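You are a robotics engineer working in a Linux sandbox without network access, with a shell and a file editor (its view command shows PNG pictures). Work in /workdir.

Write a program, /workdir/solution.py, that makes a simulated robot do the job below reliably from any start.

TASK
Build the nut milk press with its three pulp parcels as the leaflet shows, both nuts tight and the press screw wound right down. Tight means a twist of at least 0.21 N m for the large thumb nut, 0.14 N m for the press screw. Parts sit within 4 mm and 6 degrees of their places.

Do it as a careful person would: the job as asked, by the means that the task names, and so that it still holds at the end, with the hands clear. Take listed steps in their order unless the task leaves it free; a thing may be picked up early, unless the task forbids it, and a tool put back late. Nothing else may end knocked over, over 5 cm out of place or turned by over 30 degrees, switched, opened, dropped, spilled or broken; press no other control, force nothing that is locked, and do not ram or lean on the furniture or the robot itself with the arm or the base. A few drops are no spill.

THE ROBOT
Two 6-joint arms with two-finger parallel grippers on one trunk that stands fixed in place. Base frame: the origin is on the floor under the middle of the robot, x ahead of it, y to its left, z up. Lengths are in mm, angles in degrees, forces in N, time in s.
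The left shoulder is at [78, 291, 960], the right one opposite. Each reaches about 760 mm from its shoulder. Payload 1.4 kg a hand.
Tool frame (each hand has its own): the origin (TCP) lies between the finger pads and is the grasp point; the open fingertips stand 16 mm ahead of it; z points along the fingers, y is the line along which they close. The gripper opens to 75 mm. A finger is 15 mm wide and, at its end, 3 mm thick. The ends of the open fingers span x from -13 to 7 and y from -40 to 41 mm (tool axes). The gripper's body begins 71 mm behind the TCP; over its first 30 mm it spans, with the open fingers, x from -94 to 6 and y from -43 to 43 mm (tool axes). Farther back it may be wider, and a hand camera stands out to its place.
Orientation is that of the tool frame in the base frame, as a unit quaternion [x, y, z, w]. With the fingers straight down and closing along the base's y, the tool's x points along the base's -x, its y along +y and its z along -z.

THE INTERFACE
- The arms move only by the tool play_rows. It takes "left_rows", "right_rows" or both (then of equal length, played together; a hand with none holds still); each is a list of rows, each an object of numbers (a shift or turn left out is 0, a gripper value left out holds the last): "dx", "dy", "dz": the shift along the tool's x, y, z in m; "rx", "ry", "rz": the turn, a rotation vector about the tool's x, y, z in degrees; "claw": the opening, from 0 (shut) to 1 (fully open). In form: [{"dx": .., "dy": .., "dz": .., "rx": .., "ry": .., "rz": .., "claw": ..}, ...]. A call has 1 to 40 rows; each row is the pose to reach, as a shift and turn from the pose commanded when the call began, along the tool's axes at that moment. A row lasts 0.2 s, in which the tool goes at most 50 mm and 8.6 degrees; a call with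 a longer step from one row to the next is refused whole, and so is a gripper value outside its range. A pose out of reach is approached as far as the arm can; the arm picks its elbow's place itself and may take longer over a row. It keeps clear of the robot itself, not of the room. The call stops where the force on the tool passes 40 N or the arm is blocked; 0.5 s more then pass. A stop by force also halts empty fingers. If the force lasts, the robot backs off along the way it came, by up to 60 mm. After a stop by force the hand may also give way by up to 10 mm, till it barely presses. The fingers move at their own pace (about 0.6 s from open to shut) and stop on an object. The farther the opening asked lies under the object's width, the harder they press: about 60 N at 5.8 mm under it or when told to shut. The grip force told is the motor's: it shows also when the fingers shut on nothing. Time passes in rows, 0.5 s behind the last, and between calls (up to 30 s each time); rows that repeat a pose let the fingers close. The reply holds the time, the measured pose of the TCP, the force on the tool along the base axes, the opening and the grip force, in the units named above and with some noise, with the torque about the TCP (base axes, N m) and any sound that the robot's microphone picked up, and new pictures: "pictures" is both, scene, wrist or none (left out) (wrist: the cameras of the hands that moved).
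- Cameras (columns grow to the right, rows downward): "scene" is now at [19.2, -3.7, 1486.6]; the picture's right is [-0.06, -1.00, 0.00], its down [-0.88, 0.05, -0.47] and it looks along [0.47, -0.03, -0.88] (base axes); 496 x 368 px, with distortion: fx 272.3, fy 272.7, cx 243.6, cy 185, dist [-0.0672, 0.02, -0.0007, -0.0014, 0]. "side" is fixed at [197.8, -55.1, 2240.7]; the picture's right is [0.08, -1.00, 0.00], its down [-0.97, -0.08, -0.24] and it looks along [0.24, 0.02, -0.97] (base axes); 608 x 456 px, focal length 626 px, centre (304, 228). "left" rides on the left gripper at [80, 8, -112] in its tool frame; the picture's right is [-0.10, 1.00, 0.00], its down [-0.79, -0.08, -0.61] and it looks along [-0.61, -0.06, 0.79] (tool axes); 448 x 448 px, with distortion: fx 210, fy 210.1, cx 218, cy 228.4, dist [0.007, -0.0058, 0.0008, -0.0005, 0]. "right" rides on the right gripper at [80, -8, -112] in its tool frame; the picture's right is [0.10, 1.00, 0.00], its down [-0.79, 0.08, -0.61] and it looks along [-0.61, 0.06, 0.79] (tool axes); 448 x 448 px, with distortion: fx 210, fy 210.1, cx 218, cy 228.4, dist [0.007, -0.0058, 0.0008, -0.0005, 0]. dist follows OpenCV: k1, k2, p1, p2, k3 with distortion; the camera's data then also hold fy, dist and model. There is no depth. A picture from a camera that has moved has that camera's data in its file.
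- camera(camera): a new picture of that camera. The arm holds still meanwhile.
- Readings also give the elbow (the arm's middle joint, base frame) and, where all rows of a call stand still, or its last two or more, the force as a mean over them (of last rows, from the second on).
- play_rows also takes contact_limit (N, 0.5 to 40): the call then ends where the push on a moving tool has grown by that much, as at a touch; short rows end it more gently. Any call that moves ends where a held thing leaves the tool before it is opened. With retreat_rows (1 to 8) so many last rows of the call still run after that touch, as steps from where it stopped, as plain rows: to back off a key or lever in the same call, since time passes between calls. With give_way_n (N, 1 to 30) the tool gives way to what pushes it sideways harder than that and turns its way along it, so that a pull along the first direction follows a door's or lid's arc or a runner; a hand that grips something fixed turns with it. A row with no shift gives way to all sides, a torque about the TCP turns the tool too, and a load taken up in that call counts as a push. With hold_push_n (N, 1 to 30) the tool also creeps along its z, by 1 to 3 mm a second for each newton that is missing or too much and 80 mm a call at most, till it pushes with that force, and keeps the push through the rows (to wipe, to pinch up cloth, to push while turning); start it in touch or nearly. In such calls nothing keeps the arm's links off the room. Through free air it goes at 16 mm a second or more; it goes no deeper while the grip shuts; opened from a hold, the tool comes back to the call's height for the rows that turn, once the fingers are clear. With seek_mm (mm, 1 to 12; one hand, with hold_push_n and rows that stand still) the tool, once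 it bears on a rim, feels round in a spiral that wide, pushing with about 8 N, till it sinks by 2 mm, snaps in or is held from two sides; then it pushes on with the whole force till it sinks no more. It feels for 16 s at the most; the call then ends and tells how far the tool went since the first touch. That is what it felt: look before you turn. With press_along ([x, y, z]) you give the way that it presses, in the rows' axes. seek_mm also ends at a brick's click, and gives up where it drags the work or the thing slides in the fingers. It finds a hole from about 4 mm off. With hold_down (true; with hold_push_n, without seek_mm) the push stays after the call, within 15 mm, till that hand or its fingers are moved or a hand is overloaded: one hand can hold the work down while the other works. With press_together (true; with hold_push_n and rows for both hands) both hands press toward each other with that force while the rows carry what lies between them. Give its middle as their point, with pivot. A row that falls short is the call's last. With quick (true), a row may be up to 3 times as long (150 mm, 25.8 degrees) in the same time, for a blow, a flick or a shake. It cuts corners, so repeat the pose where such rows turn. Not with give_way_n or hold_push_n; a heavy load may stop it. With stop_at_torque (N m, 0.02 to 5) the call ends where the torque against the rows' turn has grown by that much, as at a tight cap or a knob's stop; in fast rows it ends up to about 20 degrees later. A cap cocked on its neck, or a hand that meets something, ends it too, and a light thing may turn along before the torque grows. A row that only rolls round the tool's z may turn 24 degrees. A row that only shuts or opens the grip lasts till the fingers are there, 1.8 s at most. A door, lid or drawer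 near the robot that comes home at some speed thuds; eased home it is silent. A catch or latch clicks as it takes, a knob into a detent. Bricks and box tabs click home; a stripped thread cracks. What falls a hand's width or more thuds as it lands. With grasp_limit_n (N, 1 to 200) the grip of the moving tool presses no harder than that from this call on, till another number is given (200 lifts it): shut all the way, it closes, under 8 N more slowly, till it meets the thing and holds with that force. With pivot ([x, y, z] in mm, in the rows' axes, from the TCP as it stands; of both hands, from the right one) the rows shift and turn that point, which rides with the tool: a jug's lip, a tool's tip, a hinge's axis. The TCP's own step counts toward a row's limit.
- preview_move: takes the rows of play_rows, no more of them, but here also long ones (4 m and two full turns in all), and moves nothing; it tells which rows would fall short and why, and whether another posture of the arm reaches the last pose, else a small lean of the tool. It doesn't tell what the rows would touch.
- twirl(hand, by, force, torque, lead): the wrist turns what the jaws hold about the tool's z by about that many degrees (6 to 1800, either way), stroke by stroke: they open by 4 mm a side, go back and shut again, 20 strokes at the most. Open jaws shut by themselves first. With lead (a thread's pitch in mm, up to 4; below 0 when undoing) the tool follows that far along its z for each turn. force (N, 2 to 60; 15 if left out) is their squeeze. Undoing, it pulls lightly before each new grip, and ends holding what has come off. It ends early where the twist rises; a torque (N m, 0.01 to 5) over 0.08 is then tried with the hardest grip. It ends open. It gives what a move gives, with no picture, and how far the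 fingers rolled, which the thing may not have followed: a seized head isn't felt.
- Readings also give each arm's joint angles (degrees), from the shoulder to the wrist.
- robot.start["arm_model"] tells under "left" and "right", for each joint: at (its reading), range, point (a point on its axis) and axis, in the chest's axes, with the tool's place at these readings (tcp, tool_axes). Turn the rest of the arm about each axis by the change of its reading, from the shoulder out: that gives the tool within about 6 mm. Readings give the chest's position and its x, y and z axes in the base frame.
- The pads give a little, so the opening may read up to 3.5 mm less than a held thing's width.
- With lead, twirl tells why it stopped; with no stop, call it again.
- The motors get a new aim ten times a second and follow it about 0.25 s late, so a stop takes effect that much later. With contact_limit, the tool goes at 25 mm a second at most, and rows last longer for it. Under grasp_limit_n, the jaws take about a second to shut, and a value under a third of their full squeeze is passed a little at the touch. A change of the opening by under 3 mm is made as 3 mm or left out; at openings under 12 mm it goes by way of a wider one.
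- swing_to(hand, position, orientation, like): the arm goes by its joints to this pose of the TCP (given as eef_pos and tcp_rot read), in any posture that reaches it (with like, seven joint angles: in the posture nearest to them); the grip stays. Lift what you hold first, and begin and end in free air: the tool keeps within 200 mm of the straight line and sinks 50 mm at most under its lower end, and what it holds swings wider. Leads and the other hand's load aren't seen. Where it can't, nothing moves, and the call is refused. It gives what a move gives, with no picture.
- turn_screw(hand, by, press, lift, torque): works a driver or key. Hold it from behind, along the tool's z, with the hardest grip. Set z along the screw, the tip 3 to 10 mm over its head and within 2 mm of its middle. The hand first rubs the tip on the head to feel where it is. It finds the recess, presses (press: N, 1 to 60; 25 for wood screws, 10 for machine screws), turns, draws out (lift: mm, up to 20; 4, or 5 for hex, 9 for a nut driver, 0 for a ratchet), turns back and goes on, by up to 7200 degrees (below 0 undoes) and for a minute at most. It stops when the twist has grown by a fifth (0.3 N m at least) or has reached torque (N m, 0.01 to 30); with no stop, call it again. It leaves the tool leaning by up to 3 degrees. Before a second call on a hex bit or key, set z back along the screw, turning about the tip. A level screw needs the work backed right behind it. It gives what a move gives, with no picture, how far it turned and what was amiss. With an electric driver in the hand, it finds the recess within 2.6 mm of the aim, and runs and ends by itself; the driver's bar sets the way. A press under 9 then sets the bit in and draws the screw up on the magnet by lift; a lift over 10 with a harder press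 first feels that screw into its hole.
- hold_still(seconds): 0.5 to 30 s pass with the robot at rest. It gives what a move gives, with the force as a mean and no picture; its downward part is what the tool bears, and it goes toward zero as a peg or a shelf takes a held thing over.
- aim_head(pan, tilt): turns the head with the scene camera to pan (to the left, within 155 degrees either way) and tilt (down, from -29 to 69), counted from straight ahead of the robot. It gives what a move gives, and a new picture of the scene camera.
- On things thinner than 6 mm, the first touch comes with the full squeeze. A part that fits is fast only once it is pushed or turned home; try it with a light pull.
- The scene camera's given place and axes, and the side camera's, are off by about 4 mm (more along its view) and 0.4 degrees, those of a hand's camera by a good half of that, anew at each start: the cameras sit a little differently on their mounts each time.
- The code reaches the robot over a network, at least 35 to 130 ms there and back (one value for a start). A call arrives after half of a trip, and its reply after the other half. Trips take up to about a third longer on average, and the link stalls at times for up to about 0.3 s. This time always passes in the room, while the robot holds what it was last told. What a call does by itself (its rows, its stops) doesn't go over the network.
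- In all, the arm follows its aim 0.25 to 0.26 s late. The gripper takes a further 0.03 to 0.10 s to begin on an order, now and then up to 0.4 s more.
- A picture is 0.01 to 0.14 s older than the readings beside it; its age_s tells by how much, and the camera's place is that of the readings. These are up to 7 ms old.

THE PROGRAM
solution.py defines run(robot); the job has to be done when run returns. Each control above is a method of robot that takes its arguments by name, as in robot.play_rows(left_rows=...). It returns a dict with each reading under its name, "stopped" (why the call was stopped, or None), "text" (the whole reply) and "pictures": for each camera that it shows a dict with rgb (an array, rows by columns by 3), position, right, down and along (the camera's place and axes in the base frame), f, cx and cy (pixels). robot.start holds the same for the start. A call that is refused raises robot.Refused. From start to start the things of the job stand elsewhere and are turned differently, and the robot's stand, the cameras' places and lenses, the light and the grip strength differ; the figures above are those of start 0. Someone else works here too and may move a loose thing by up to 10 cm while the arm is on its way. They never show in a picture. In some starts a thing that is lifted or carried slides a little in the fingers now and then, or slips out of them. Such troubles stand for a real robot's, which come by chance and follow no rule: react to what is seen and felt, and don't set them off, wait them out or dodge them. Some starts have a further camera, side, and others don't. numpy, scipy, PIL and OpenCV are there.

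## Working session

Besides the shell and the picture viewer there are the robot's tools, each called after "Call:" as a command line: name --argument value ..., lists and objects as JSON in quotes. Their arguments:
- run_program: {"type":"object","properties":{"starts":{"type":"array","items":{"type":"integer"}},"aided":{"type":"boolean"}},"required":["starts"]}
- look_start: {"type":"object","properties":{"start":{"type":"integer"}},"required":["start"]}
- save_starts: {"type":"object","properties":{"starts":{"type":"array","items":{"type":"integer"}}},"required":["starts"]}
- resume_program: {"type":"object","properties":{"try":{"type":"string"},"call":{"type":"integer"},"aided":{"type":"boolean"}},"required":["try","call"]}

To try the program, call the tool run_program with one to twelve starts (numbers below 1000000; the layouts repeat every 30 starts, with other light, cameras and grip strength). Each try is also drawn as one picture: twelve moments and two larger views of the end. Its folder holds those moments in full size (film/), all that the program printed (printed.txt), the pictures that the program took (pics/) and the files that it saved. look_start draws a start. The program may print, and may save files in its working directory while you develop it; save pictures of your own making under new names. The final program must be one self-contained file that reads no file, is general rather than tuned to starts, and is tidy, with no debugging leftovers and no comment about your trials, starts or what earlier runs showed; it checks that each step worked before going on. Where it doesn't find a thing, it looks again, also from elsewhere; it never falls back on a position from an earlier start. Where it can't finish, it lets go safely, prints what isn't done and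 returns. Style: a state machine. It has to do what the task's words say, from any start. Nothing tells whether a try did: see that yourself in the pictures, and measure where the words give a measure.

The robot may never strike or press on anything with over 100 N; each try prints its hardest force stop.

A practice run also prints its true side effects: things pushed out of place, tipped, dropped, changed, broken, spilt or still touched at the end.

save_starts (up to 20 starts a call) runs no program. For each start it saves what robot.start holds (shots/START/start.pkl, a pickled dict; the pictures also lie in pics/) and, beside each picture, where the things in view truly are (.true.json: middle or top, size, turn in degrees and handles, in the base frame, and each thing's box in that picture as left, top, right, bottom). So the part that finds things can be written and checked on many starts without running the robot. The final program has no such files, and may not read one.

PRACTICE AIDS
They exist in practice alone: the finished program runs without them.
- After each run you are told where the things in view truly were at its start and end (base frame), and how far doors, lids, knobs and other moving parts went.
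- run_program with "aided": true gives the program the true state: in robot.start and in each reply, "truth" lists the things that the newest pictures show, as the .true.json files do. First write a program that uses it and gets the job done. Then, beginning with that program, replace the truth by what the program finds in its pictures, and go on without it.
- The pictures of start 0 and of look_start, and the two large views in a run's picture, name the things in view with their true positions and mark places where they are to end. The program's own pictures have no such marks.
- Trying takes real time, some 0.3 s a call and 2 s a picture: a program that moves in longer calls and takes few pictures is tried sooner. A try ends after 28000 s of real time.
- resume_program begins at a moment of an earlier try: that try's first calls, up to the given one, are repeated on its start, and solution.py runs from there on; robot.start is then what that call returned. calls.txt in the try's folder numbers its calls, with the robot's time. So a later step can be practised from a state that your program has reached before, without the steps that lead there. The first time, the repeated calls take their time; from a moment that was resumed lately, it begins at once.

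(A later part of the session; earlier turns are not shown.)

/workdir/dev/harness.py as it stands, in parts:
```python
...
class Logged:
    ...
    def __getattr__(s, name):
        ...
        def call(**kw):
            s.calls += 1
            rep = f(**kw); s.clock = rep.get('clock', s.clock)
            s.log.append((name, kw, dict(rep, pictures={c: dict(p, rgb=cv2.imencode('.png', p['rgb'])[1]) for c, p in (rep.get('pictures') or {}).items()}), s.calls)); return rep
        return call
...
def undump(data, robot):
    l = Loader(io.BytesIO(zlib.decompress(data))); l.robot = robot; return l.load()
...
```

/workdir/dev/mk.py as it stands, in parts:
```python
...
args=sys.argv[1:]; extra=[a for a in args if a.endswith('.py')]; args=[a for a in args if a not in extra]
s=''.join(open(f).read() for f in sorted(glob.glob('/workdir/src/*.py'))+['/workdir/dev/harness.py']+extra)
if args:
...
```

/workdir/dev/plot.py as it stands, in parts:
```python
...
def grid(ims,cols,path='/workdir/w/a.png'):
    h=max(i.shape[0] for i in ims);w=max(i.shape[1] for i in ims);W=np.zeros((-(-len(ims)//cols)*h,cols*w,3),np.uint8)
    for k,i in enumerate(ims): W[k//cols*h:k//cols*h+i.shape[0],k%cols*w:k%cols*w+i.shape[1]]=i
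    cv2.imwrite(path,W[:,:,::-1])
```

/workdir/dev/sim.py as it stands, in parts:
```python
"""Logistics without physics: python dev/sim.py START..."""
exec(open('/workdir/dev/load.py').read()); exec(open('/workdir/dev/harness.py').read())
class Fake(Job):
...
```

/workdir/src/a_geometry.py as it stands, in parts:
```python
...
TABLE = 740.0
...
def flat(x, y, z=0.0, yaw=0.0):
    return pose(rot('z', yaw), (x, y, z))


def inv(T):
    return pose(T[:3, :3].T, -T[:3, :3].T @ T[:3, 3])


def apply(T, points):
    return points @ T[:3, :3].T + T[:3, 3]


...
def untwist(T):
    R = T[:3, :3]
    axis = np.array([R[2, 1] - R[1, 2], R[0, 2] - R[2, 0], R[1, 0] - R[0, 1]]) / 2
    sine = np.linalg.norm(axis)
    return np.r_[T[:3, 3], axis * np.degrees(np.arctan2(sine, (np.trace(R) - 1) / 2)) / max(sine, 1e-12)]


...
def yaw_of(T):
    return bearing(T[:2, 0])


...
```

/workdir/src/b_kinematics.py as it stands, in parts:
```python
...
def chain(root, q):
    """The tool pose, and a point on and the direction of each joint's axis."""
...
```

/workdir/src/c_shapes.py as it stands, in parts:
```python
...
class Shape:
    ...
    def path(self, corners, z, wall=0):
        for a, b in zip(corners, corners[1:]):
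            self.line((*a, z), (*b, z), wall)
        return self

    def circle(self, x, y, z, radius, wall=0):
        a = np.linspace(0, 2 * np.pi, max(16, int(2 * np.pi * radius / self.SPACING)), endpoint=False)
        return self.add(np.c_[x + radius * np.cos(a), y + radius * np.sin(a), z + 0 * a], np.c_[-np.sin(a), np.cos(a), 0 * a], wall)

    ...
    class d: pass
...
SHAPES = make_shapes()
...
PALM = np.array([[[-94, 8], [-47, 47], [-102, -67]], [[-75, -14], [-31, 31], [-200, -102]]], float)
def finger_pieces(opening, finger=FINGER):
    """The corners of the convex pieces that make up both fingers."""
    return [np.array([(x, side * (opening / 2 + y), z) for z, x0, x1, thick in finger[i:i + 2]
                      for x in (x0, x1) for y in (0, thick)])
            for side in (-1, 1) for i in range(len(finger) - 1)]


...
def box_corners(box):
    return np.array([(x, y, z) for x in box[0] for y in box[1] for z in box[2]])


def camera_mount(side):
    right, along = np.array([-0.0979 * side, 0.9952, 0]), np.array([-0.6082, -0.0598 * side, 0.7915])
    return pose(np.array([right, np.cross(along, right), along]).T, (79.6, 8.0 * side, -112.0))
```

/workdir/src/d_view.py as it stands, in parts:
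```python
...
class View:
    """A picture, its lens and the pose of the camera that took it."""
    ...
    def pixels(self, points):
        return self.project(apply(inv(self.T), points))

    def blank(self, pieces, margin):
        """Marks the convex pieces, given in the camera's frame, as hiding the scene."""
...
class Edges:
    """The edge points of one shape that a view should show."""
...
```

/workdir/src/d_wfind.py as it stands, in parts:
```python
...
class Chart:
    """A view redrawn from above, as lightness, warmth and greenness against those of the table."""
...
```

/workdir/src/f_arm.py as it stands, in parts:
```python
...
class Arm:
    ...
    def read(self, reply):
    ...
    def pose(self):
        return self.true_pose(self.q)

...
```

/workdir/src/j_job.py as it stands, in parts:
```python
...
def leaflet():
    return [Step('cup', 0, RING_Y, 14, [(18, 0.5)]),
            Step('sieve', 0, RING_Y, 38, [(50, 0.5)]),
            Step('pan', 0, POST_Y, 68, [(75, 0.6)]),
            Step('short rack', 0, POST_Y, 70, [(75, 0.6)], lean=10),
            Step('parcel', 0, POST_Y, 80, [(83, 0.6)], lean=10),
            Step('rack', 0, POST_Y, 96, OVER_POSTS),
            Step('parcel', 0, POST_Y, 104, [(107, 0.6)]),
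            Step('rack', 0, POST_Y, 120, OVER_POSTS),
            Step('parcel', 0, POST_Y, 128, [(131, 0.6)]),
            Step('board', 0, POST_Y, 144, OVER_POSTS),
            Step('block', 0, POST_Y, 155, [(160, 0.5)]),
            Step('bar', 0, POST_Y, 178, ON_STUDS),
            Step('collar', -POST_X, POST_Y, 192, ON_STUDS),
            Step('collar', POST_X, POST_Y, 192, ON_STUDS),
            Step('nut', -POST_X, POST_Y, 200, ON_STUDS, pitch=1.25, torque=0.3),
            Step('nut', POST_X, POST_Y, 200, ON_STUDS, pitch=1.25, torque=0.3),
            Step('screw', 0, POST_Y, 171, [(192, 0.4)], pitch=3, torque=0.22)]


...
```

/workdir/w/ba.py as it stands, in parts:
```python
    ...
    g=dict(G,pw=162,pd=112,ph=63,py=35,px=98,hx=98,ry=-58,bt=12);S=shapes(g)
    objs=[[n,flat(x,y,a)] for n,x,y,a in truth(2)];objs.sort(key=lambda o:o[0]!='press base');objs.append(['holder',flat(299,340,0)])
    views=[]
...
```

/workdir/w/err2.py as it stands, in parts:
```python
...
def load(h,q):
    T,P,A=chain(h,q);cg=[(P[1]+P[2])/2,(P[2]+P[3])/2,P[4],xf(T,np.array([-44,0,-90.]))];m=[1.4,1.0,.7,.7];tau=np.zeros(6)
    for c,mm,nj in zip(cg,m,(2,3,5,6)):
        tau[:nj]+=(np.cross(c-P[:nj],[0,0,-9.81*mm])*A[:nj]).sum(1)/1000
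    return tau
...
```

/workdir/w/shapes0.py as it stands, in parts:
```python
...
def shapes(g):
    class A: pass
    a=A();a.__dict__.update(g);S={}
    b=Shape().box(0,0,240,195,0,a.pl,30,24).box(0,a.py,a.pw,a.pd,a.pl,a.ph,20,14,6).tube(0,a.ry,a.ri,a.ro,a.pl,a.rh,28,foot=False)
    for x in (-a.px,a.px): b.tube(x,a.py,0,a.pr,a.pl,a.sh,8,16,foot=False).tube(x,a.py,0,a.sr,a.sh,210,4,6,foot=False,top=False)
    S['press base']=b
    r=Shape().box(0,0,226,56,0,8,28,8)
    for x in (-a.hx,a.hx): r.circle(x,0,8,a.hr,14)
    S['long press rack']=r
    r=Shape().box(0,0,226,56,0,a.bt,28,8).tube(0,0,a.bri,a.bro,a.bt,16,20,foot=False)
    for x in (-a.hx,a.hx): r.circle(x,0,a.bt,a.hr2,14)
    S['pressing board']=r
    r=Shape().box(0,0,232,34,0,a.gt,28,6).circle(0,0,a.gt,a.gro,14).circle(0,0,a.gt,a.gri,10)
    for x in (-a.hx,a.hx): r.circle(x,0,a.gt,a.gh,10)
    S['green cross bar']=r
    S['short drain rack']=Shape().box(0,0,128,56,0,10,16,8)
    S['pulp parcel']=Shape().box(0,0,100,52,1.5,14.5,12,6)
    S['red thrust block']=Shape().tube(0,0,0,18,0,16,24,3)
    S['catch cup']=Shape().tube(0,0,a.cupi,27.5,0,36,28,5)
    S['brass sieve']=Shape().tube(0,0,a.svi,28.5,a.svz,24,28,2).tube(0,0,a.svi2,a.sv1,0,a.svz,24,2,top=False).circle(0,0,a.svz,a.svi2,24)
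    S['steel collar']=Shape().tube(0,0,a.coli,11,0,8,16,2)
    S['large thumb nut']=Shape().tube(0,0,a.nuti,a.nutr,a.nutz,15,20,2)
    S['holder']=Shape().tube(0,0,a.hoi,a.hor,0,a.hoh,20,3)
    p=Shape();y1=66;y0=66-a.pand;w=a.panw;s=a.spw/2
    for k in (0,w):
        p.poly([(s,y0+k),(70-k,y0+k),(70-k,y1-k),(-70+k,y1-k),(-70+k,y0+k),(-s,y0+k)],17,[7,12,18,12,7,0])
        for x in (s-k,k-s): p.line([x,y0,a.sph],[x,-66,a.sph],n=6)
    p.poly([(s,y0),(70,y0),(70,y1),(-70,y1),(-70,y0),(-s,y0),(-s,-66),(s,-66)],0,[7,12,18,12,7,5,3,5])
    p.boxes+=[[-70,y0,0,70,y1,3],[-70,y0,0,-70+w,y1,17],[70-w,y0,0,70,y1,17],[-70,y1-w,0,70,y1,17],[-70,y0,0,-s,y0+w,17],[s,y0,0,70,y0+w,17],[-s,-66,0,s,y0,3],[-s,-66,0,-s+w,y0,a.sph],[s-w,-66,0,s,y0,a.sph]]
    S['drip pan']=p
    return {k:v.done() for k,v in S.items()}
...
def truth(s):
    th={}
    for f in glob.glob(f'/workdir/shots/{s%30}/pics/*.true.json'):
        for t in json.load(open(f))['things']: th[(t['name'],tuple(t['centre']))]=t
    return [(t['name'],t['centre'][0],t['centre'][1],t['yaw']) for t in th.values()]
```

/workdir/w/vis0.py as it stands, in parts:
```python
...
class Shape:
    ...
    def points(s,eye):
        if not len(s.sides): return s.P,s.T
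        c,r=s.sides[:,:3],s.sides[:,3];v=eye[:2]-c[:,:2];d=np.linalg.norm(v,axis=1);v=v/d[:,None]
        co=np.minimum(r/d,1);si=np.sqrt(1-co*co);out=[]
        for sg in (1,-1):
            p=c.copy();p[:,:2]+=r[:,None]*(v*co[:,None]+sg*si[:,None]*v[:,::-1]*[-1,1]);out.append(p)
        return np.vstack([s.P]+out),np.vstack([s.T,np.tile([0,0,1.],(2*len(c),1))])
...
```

View /workdir/runs/013_start38/film.png

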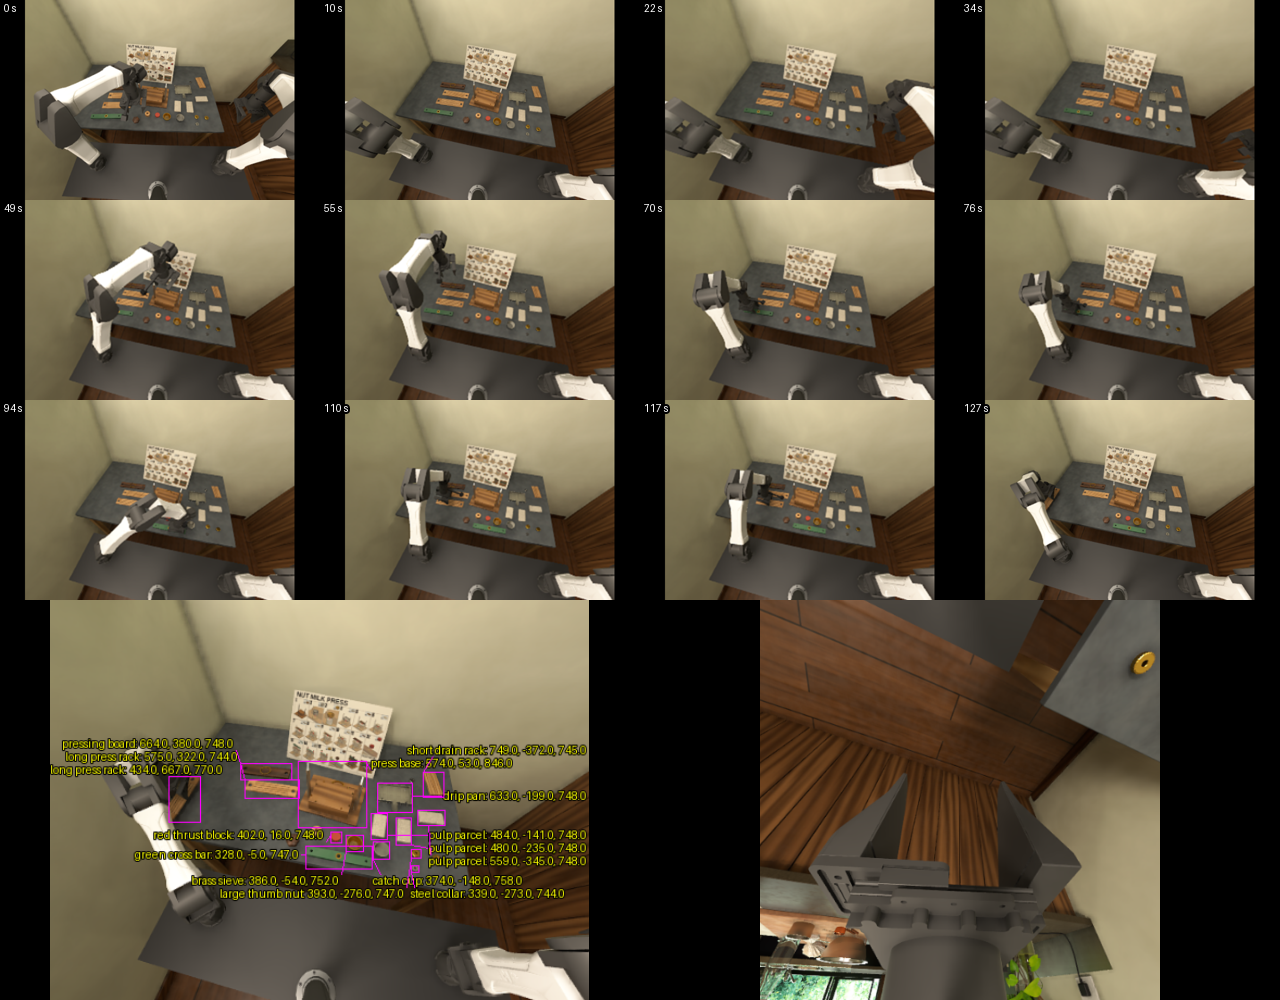

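```bash
cd /workdir && ls runs/013_start2/film runs/013_start2/pics | head -40; tail -12 runs/013_start2/calls.txt | cut -c1-200; python - <<'EOF'
import pickle,numpy as np
np.set_printoptions(precision=1,suppress=True,linewidth=200)
for r,n in (('013_start2',8),('013_start38',3)):
    L=pickle.load(open(f'runs/{r}/log.pkl','rb'))['log']
    for name,kw,rep,c in L[-n:]:
        if 'left_eef_pos' in rep: print(c,name,len(kw.get('left_rows',[])),rep['left_eef_pos'],rep['left_joint angles'],rep['left_force'],rep['left_wrist_torque'],rep['left_opening'],rep['left_gripper_force'],rep['stopped'])
    print(rep['text'])
EOF
```

```text
runs/013_start2/film:
00_0s.png
01_5s.png
02_12s.png
03_28s.png
04_35s.png
05_42s.png
06_48s.png
07_54s.png
08_60s.png
09_73s.png
10_78s.png
11_82s.png

runs/013_start2/pics:
000_left.json
000_left.png
000_right.json
000_right.png
000_scene.json
000_scene.png
000_side.json
000_side.png
006_scene.json
006_scene.png
009_right.json
009_right.png
011_right.json
011_right.png
014_right.json
014_right.png
016_right.json
016_right.png
019_right.json
019_right.png
021_right.json
021_right.png
025_left.json
025_left.png
028_left.json
29 60.0 s play_rows
30 60.1 s camera
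31 67.4 s play_rows
32 67.5 s camera
33 70.0 s play_rows
34 70.8 s play_rows
35 73.2 s play_rows
36 74.0 s play_rows
37 76.1 s play_rows
38 78.3 s play_rows
39 80.7 s play_rows
40 82.0 s play_rows
33 play_rows 8 [480.7, 393.6, 846.4] [-12.2, 16.8, 0.0, 136.3, -27.7, 90.8, 0.0] [-5.6, -2.4, 2.3] [0.04, 0.11, 0.07] 56.0 0.0 None
34 play_rows 1 [480.7, 393.4, 846.6] [-12.1, 16.7, 0.0, 136.3, -27.7, 91.0, -0.1] [-0.4, -0.4, 0.0] [0.04, 0.02, -0.01] 56.0 0.1 None
35 play_rows 1 [480.8, 393.1, 846.7] [-12.0, 16.7, 0.0, 136.3, -27.7, 91.1, 0.0] [-0.2, -0.2, -0.4] [0.03, -0.04, 0.11] 14.8 26.8 None
36 play_rows 1 [480.8, 393.1, 846.7] [-12.0, 16.7, 0.0, 136.3, -27.7, 91.1, 0.0] [-0.2, -0.4, 0.1] [0.0, -0.08, 0.0] 14.8 26.7 None
37 play_rows 8 [444.5, 397.9, 855.1] [-14.2, 9.5, 0.0, 146.9, -34.2, 90.3, -0.2] [20.6, 3.8, -9.5] [-0.13, 0.1, -0.03] 14.8 32.7 None
38 play_rows 8 [422.9, 401.0, 867.0] [-15.5, 3.4, 0.0, 152.9, -36.9, 90.4, 0.9] [15.2, 2.6, -2.3] [-0.65, 0.14, -0.17] 14.8 32.8 None
39 play_rows 9 [417.6, 396.9, 862.4] [-15.0, 2.8, 0.0, 153.1, -34.8, 90.8, 1.0] [21.7, 7.8, -5.2] [-0.59, 0.09, -0.15] 14.8 32.5 None
40 play_rows 8 [367.0, 384.5, 809.1] [-15.1, 5.2, 0.0, 155.4, -24.9, 90.5, -0.3] [-1.8, -0.5, -0.1] [-0.03, 0.17, 0.01] 0.0 40.3 stopped in row 4 (left hand): the held thing left the tool; the commanded pose is now the measured one
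clock: 82.0
left_eef_pos: [367.0, 384.5, 809.1]
left_tcp_rot: [-0.12, 0.918, 0.054, 0.373]
left_force: [-1.8, -0.5, -0.1]
left_wrist_torque: [-0.03, 0.17, 0.01]
left_opening: 0.0
left_gripper_force: 40.3
left_joint angles: [-15.1, 5.2, 0.0, 155.4, -24.9, 90.5, -0.3]
left_elbow: [103.1, 311.3, 1223.0]
right_eef_pos: [119.0, -518.1, 1031.7]
right_tcp_rot: [0.608, 0.789, -0.054, 0.07]
right_force: [0.2, 0.0, 0.5]
right_wrist_torque: [0.0, -0.04, 0.0]
right_opening: 75.1
right_gripper_force: 0.1
right_joint angles: [-75.0, -8.5, 0.0, 99.7, 78.7, 90.0, 0.3]
right_elbow: [55.0, -281.9, 1221.0]
left joints allow a turn about the tool's z of: [120.0, -120.0]
chest position: [-0.0, 0.0, 959.9]
chest axes: [[1.0, 0.0, 0.0], [0.0, 1.0, 0.0], [0.0, 0.0, 1.0]]
head pan, tilt: [12.0, 55.0]
stopped in row 4 (left hand): the held thing left the tool; the commanded pose is now the measured one
63 play_rows 1 [430.2, 659.7, 803.6] [-44.5, 66.1, 0.0, 41.8, 64.1, 78.5, -45.6] [0.7, 0.1, -0.6] [-0.08, 0.03, 0.01] 55.0 52.8 None
65 play_rows 6 [433.0, 663.4, 785.3] [-44.4, 66.8, 0.0, 44.6, 59.5, 78.9, -45.6] [-1.8, -2.7, -1.7] [0.04, -0.02, -0.02] 55.0 52.5 stopped in row 5 (left hand): the arm was blocked; the commanded pose is now the measured one
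clock: 127.0
left_eef_pos: [433.0, 663.4, 785.3]
left_tcp_rot: [0.018, 0.992, -0.012, 0.124]
left_force: [-1.8, -2.7, -1.7]
left_wrist_torque: [0.04, -0.02, -0.02]
left_opening: 55.0
left_gripper_force: 52.5
left_joint angles: [-44.4, 66.8, 0.0, 44.6, 59.5, 78.9, -45.6]
left_elbow: [247.9, 483.9, 1064.2]
right_eef_pos: [117.8, -516.9, 1031.4]
right_tcp_rot: [0.611, 0.787, -0.052, 0.07]
right_force: [0.1, -0.3, -0.1]
right_wrist_torque: [-0.01, 0.02, -0.02]
right_opening: 75.0
right_gripper_force: 0.0
right_joint angles: [-75.3, -8.8, 0.0, 100.0, 78.8, 89.8, 0.4]
right_elbow: [54.8, -280.0, 1220.9]
left joints allow a turn about the tool's z of: [70.0, -170.0]
the left forearm leant on something, up to 19 N
chest position: [0.0, -0.0, 960.0]
chest axes: [[1.0, 0.0, 0.0], [0.0, 1.0, 0.0], [0.0, 0.0, 1.0]]
head pan, tilt: [11.9, 55.0]
stops so far: 1
stopped in row 5 (left hand): the arm was blocked; the commanded pose is now the measured one
```

```bash
cd /workdir && cat > dev/load.py <<'EOF'
import sys,glob,json,pickle,time;sys.path.insert(0,'/workdir/dev')
for f in sorted(glob.glob('/workdir/src/*.py'))+['/workdir/dev/harness.py']: exec(compile(open(f).read(),f,'exec'))
from plot import *
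np.set_printoptions(precision=2,suppress=True,linewidth=200)
KIND={'press base':'base','catch cup':'cup','brass sieve':'sieve','drip pan':'pan','short drain rack':'short rack','pulp parcel':'parcel','long press rack':'rack','pressing board':'board','red thrust block':'block','green cross bar':'bar','steel collar':'collar','large thumb nut':'nut'}
def truth(s):
    th={}
    for f in glob.glob(f'/workdir/shots/{s%30}/pics/*.true.json'):
        for t in json.load(open(f))['things']: th[(t['name'],tuple(t['centre']))]=t
    return [(KIND[t['name']],flat(*t['centre'][:2],TABLE,t['yaw'])@flat(0,18*(t['name']=='drip pan'))) for t in th.values()]
def bright(rgb,z=2,gain=.7): return cv2.resize((255*(rgb/255.)**gain).astype(np.uint8),None,fx=z,fy=z,interpolation=cv2.INTER_CUBIC)
def overlay(view,items,z=2,gain=.7):
    im=bright(view.rgb,z,gain)
    e=cv2.resize(view.free,None,fx=z,fy=z,interpolation=0);im[(cv2.dilate(e,np.ones((2,2)))>e)]=(0,0,255)
    for sh,T in items:
        ed=Edges(view,sh,T,items)
        for p in view.pixels(apply(T,ed.points)): cv2.circle(im,tuple(np.round(((p+.5)*z-.5)*16).astype(int)),int(6*z),(0,255,255),-1,cv2.LINE_AA,4)
    return im
class Run:
    def __init__(s,name):
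        s.dir=glob.glob(f'/workdir/runs/{name}*')[0]; d=pickle.load(open(s.dir+'/log.pkl','rb')); s.log=d['log']; s.points=d['points']; s.looked={l[0]:l for l in d['looked']}; s.calls={e[3]:e for e in s.log[1:]}
    def job(s,i):
        class R: Refused=KeyError
        return undump(s.points[i][2],R)
    def view(s,call):
        (c,p),=s.calls[call][2]['pictures'].items(); v=View(dict(p,rgb=cv2.imdecode(p['rgb'],1)))
        if call in s.looked:
            _,v.name,v.q,v.opening,v.T,v.mount,v.things=s.looked[call]
            v.blank([apply(inv(v.mount),p) for p in finger_pieces(v.opening)+[box_corners(b)+(0,0,6) for b in PALM]],2)
        return v
    def pics(s): return [c for c,e in s.calls.items() if e[2].get('pictures')]
    def show(s,call,z=1.4,over=True,crop=None):
        v=s.view(call); im=overlay(v,[(SHAPES[t[0]],t[1]) for t in v.things],z) if over and call in s.looked else bright(v.rgb,z)
        if crop: im=np.ascontiguousarray(im[int(crop[1]*z):int(crop[3]*z),int(crop[0]*z):int(crop[2]*z)])
        cv2.putText(im,str(call),(4,16),0,.6,(255,255,0),2); return im
    def rows(s,a,b,arm='left'):
        for c in range(a,b+1):
            if c in s.calls and arm+'_eef_pos' in s.calls[c][2]:
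                name,kw,rep,_=s.calls[c]; print(c,name,len(kw.get(arm+'_rows',[])),rep[arm+'_eef_pos'],[j for i,j in enumerate(rep[arm+'_joint angles']) if i!=2],rep[arm+'_force'],rep[arm+'_wrist_torque'],rep[arm+'_opening'],rep[arm+'_gripper_force'],rep['stopped'] or '')
EOF
sed -i "s#; exec(open('/workdir/dev/harness.py').read())##" dev/sim.py
python - <<'EOF'
exec(open('/workdir/dev/load.py').read())
r=Run('013_start38'); print(r.pics()); J=r.job(3); i,j=np.nonzero(J.world.table); print(Chart.CORNER+2.5*np.array([i.min(),j.min()]),Chart.CORNER+2.5*np.array([i.max(),j.max()]))
ims=[bright(cv2.imread(f)[:,:,::-1].copy(),1) for f in glob.glob('shots/8/pics/*side.png')+sorted(glob.glob('runs/013_start38/film/*'))[-1:]]+[r.show(c,1,False) for c in r.pics()[-1:]+r.pics()[12:13]]
grid(ims,2)
EOF
```

```text
[5, 7, 9, 11, 13, 15, 17, 20, 22, 24, 26, 28, 30, 32, 40, 43, 51, 53, 61, 64]
[ 280.  -457.5] [967.5 730. ]
```

View /workdir/w/a.png

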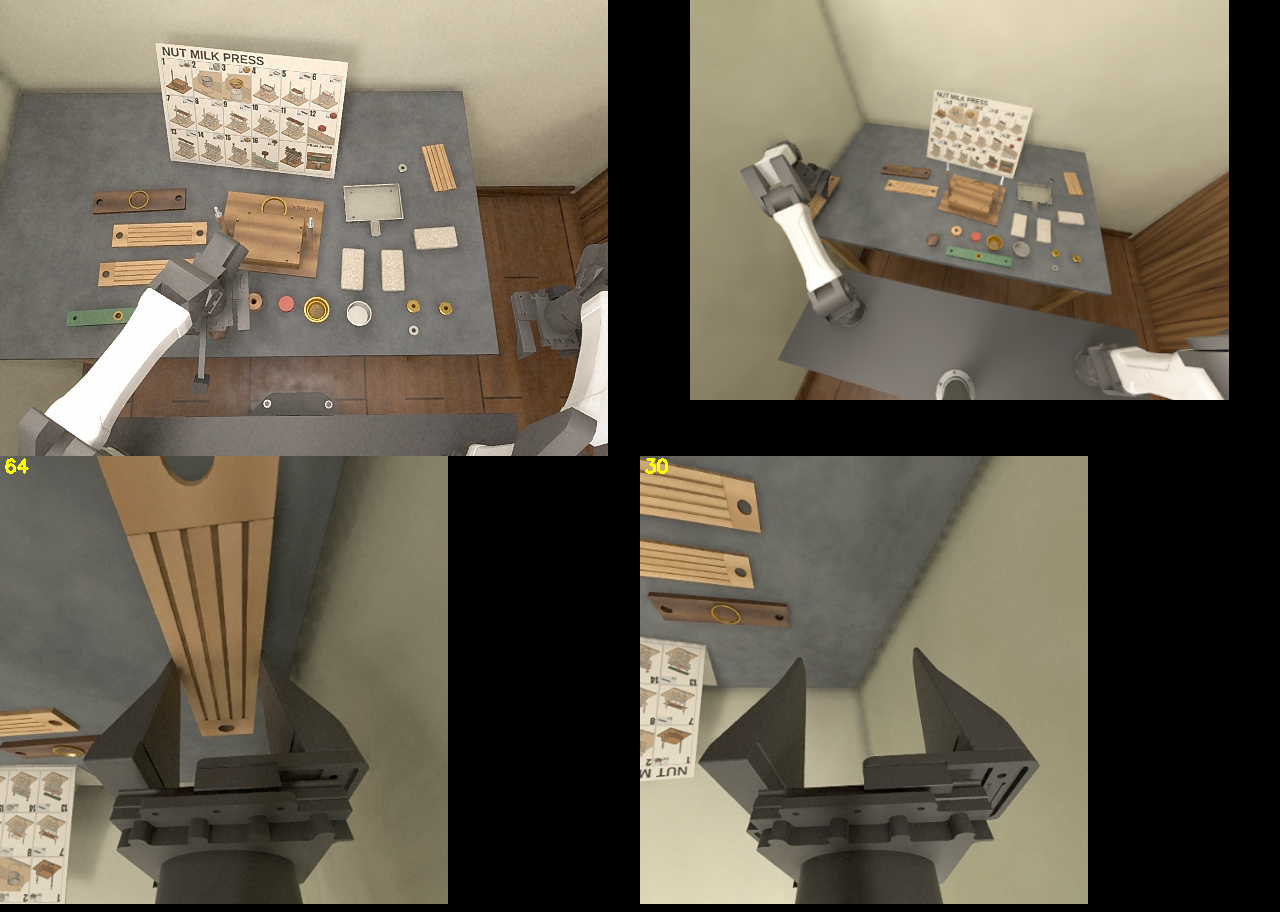

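```bash
cd /workdir && python - <<'EOF'
exec(open('/workdir/dev/load.py').read())
r=Run('013_start38'); J=r.job(4); T,p,ax=chain(J.left.root,J.left.q); print(p,ax[3],ax[4])
r=Run('013_start39'); print(r.pics()); r.rows(73,81); J=r.job(5); a=J.left; print(a.errors,a.friction,a.sag); print(a.pose, a.pose[2,3]-TABLE); print([ (t.kind,t.T[:3,3],yaw_of(t.T)) for t in J.world.things if t.kind=='board'])
print(untwist(inv(camera_mount(1))@a.mount))
grid([r.show(c) for c in r.pics()[-1:]]+[bright(cv2.imread(f)[:,:,::-1].copy(),1.4) for f in sorted(glob.glob('runs/013_start39/film/*'))[-1:]],2)
EOF
```

```text
[[  60.    300.    960.  ]
 [  74.27  314.01  960.  ]
 [ 247.44  484.02 1063.94]
 [ 425.84  659.16 1030.36]
 [ 434.19  667.36  957.29]
 [ 434.19  667.36  957.29]] [-0.7   0.71  0.  ] [0.7  0.69 0.16]
[5, 7, 9, 11, 13, 15, 17, 20, 22, 24, 26, 28, 30, 32, 40, 43, 51, 53, 61, 64, 72, 74]
73 play_rows 11 [590.5, 455.7, 797.2] [-18.5, 59.0, 59.5, 36.5, 79.6, -11.9] [10.9, 4.2, -1.0] [0.07, 0.15, 0.0] 66.7 0.0 
75 play_rows 5 [596.4, 458.9, 780.4] [-18.9, 60.7, 60.6, 32.2, 78.7, -12.1] [1.3, 0.1, 3.0] [-0.02, 0.15, 0.08] 66.7 0.0 
76 play_rows 6 [596.3, 460.0, 769.6] [-19.0, 61.6, 61.4, 30.3, 78.9, -12.2] [0.5, 0.0, 2.5] [-0.17, 0.07, -0.02] 66.7 0.0 
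77 play_rows 1 [597.3, 458.7, 770.1] [-18.8, 61.6, 61.3, 30.3, 78.9, -12.1] [1.1, 1.2, -0.5] [-0.01, 0.03, 0.0] 66.7 0.2 
78 play_rows 1 [597.3, 458.7, 770.2] [-18.8, 61.6, 61.3, 30.3, 78.9, -12.1] [0.5, 0.6, -0.3] [-0.02, 0.03, -0.03] 0.0 43.4 
79 play_rows 1 [597.3, 458.7, 770.2] [-18.8, 61.6, 61.3, 30.3, 78.9, -12.1] [0.9, 0.1, 0.1] [-0.01, 0.04, -0.01] 0.0 43.9 
80 play_rows 1 [597.2, 459.1, 770.2] [-18.9, 61.6, 61.3, 30.3, 78.9, -12.1] [-0.3, 0.0, -0.1] [0.02, 0.04, 0.04] 67.3 0.0 
81 play_rows 1 [597.2, 459.1, 770.2] [-18.9, 61.6, 61.3, 30.3, 78.9, -12.1] [0.4, 0.1, 0.2] [0.01, 0.03, 0.03] 67.3 0.1 
[-7.96 -1.53  0.88 -0.29 -0.68 -0.02 -0.07 -0.78  1.   -3.19  1.5   4.42  0.    0.09 -0.13  0.51  0.56  0.    0.29 -0.09 -0.62 -0.15  0.01  0.28  0.77  0.24  0.54 -0.44  0.26 -0.03] [0.54 1.42 0.91 1.22 1.14 0.71] [-0.01 -0.24 -0.08 -0.16  0.01 -0.02]
[[ -0.86   0.     0.51 597.59]
 [  0.     1.     0.   466.27]
 [ -0.51   0.    -0.86 774.41]
 [  0.     0.     0.     1.  ]] 34.40850591873357
[('board', array([602.36, 465.62, 740.04]), np.float64(-90.17657749153568))]
[ 0.64  0.54  5.73 -0.06  0.03  0.06]
```

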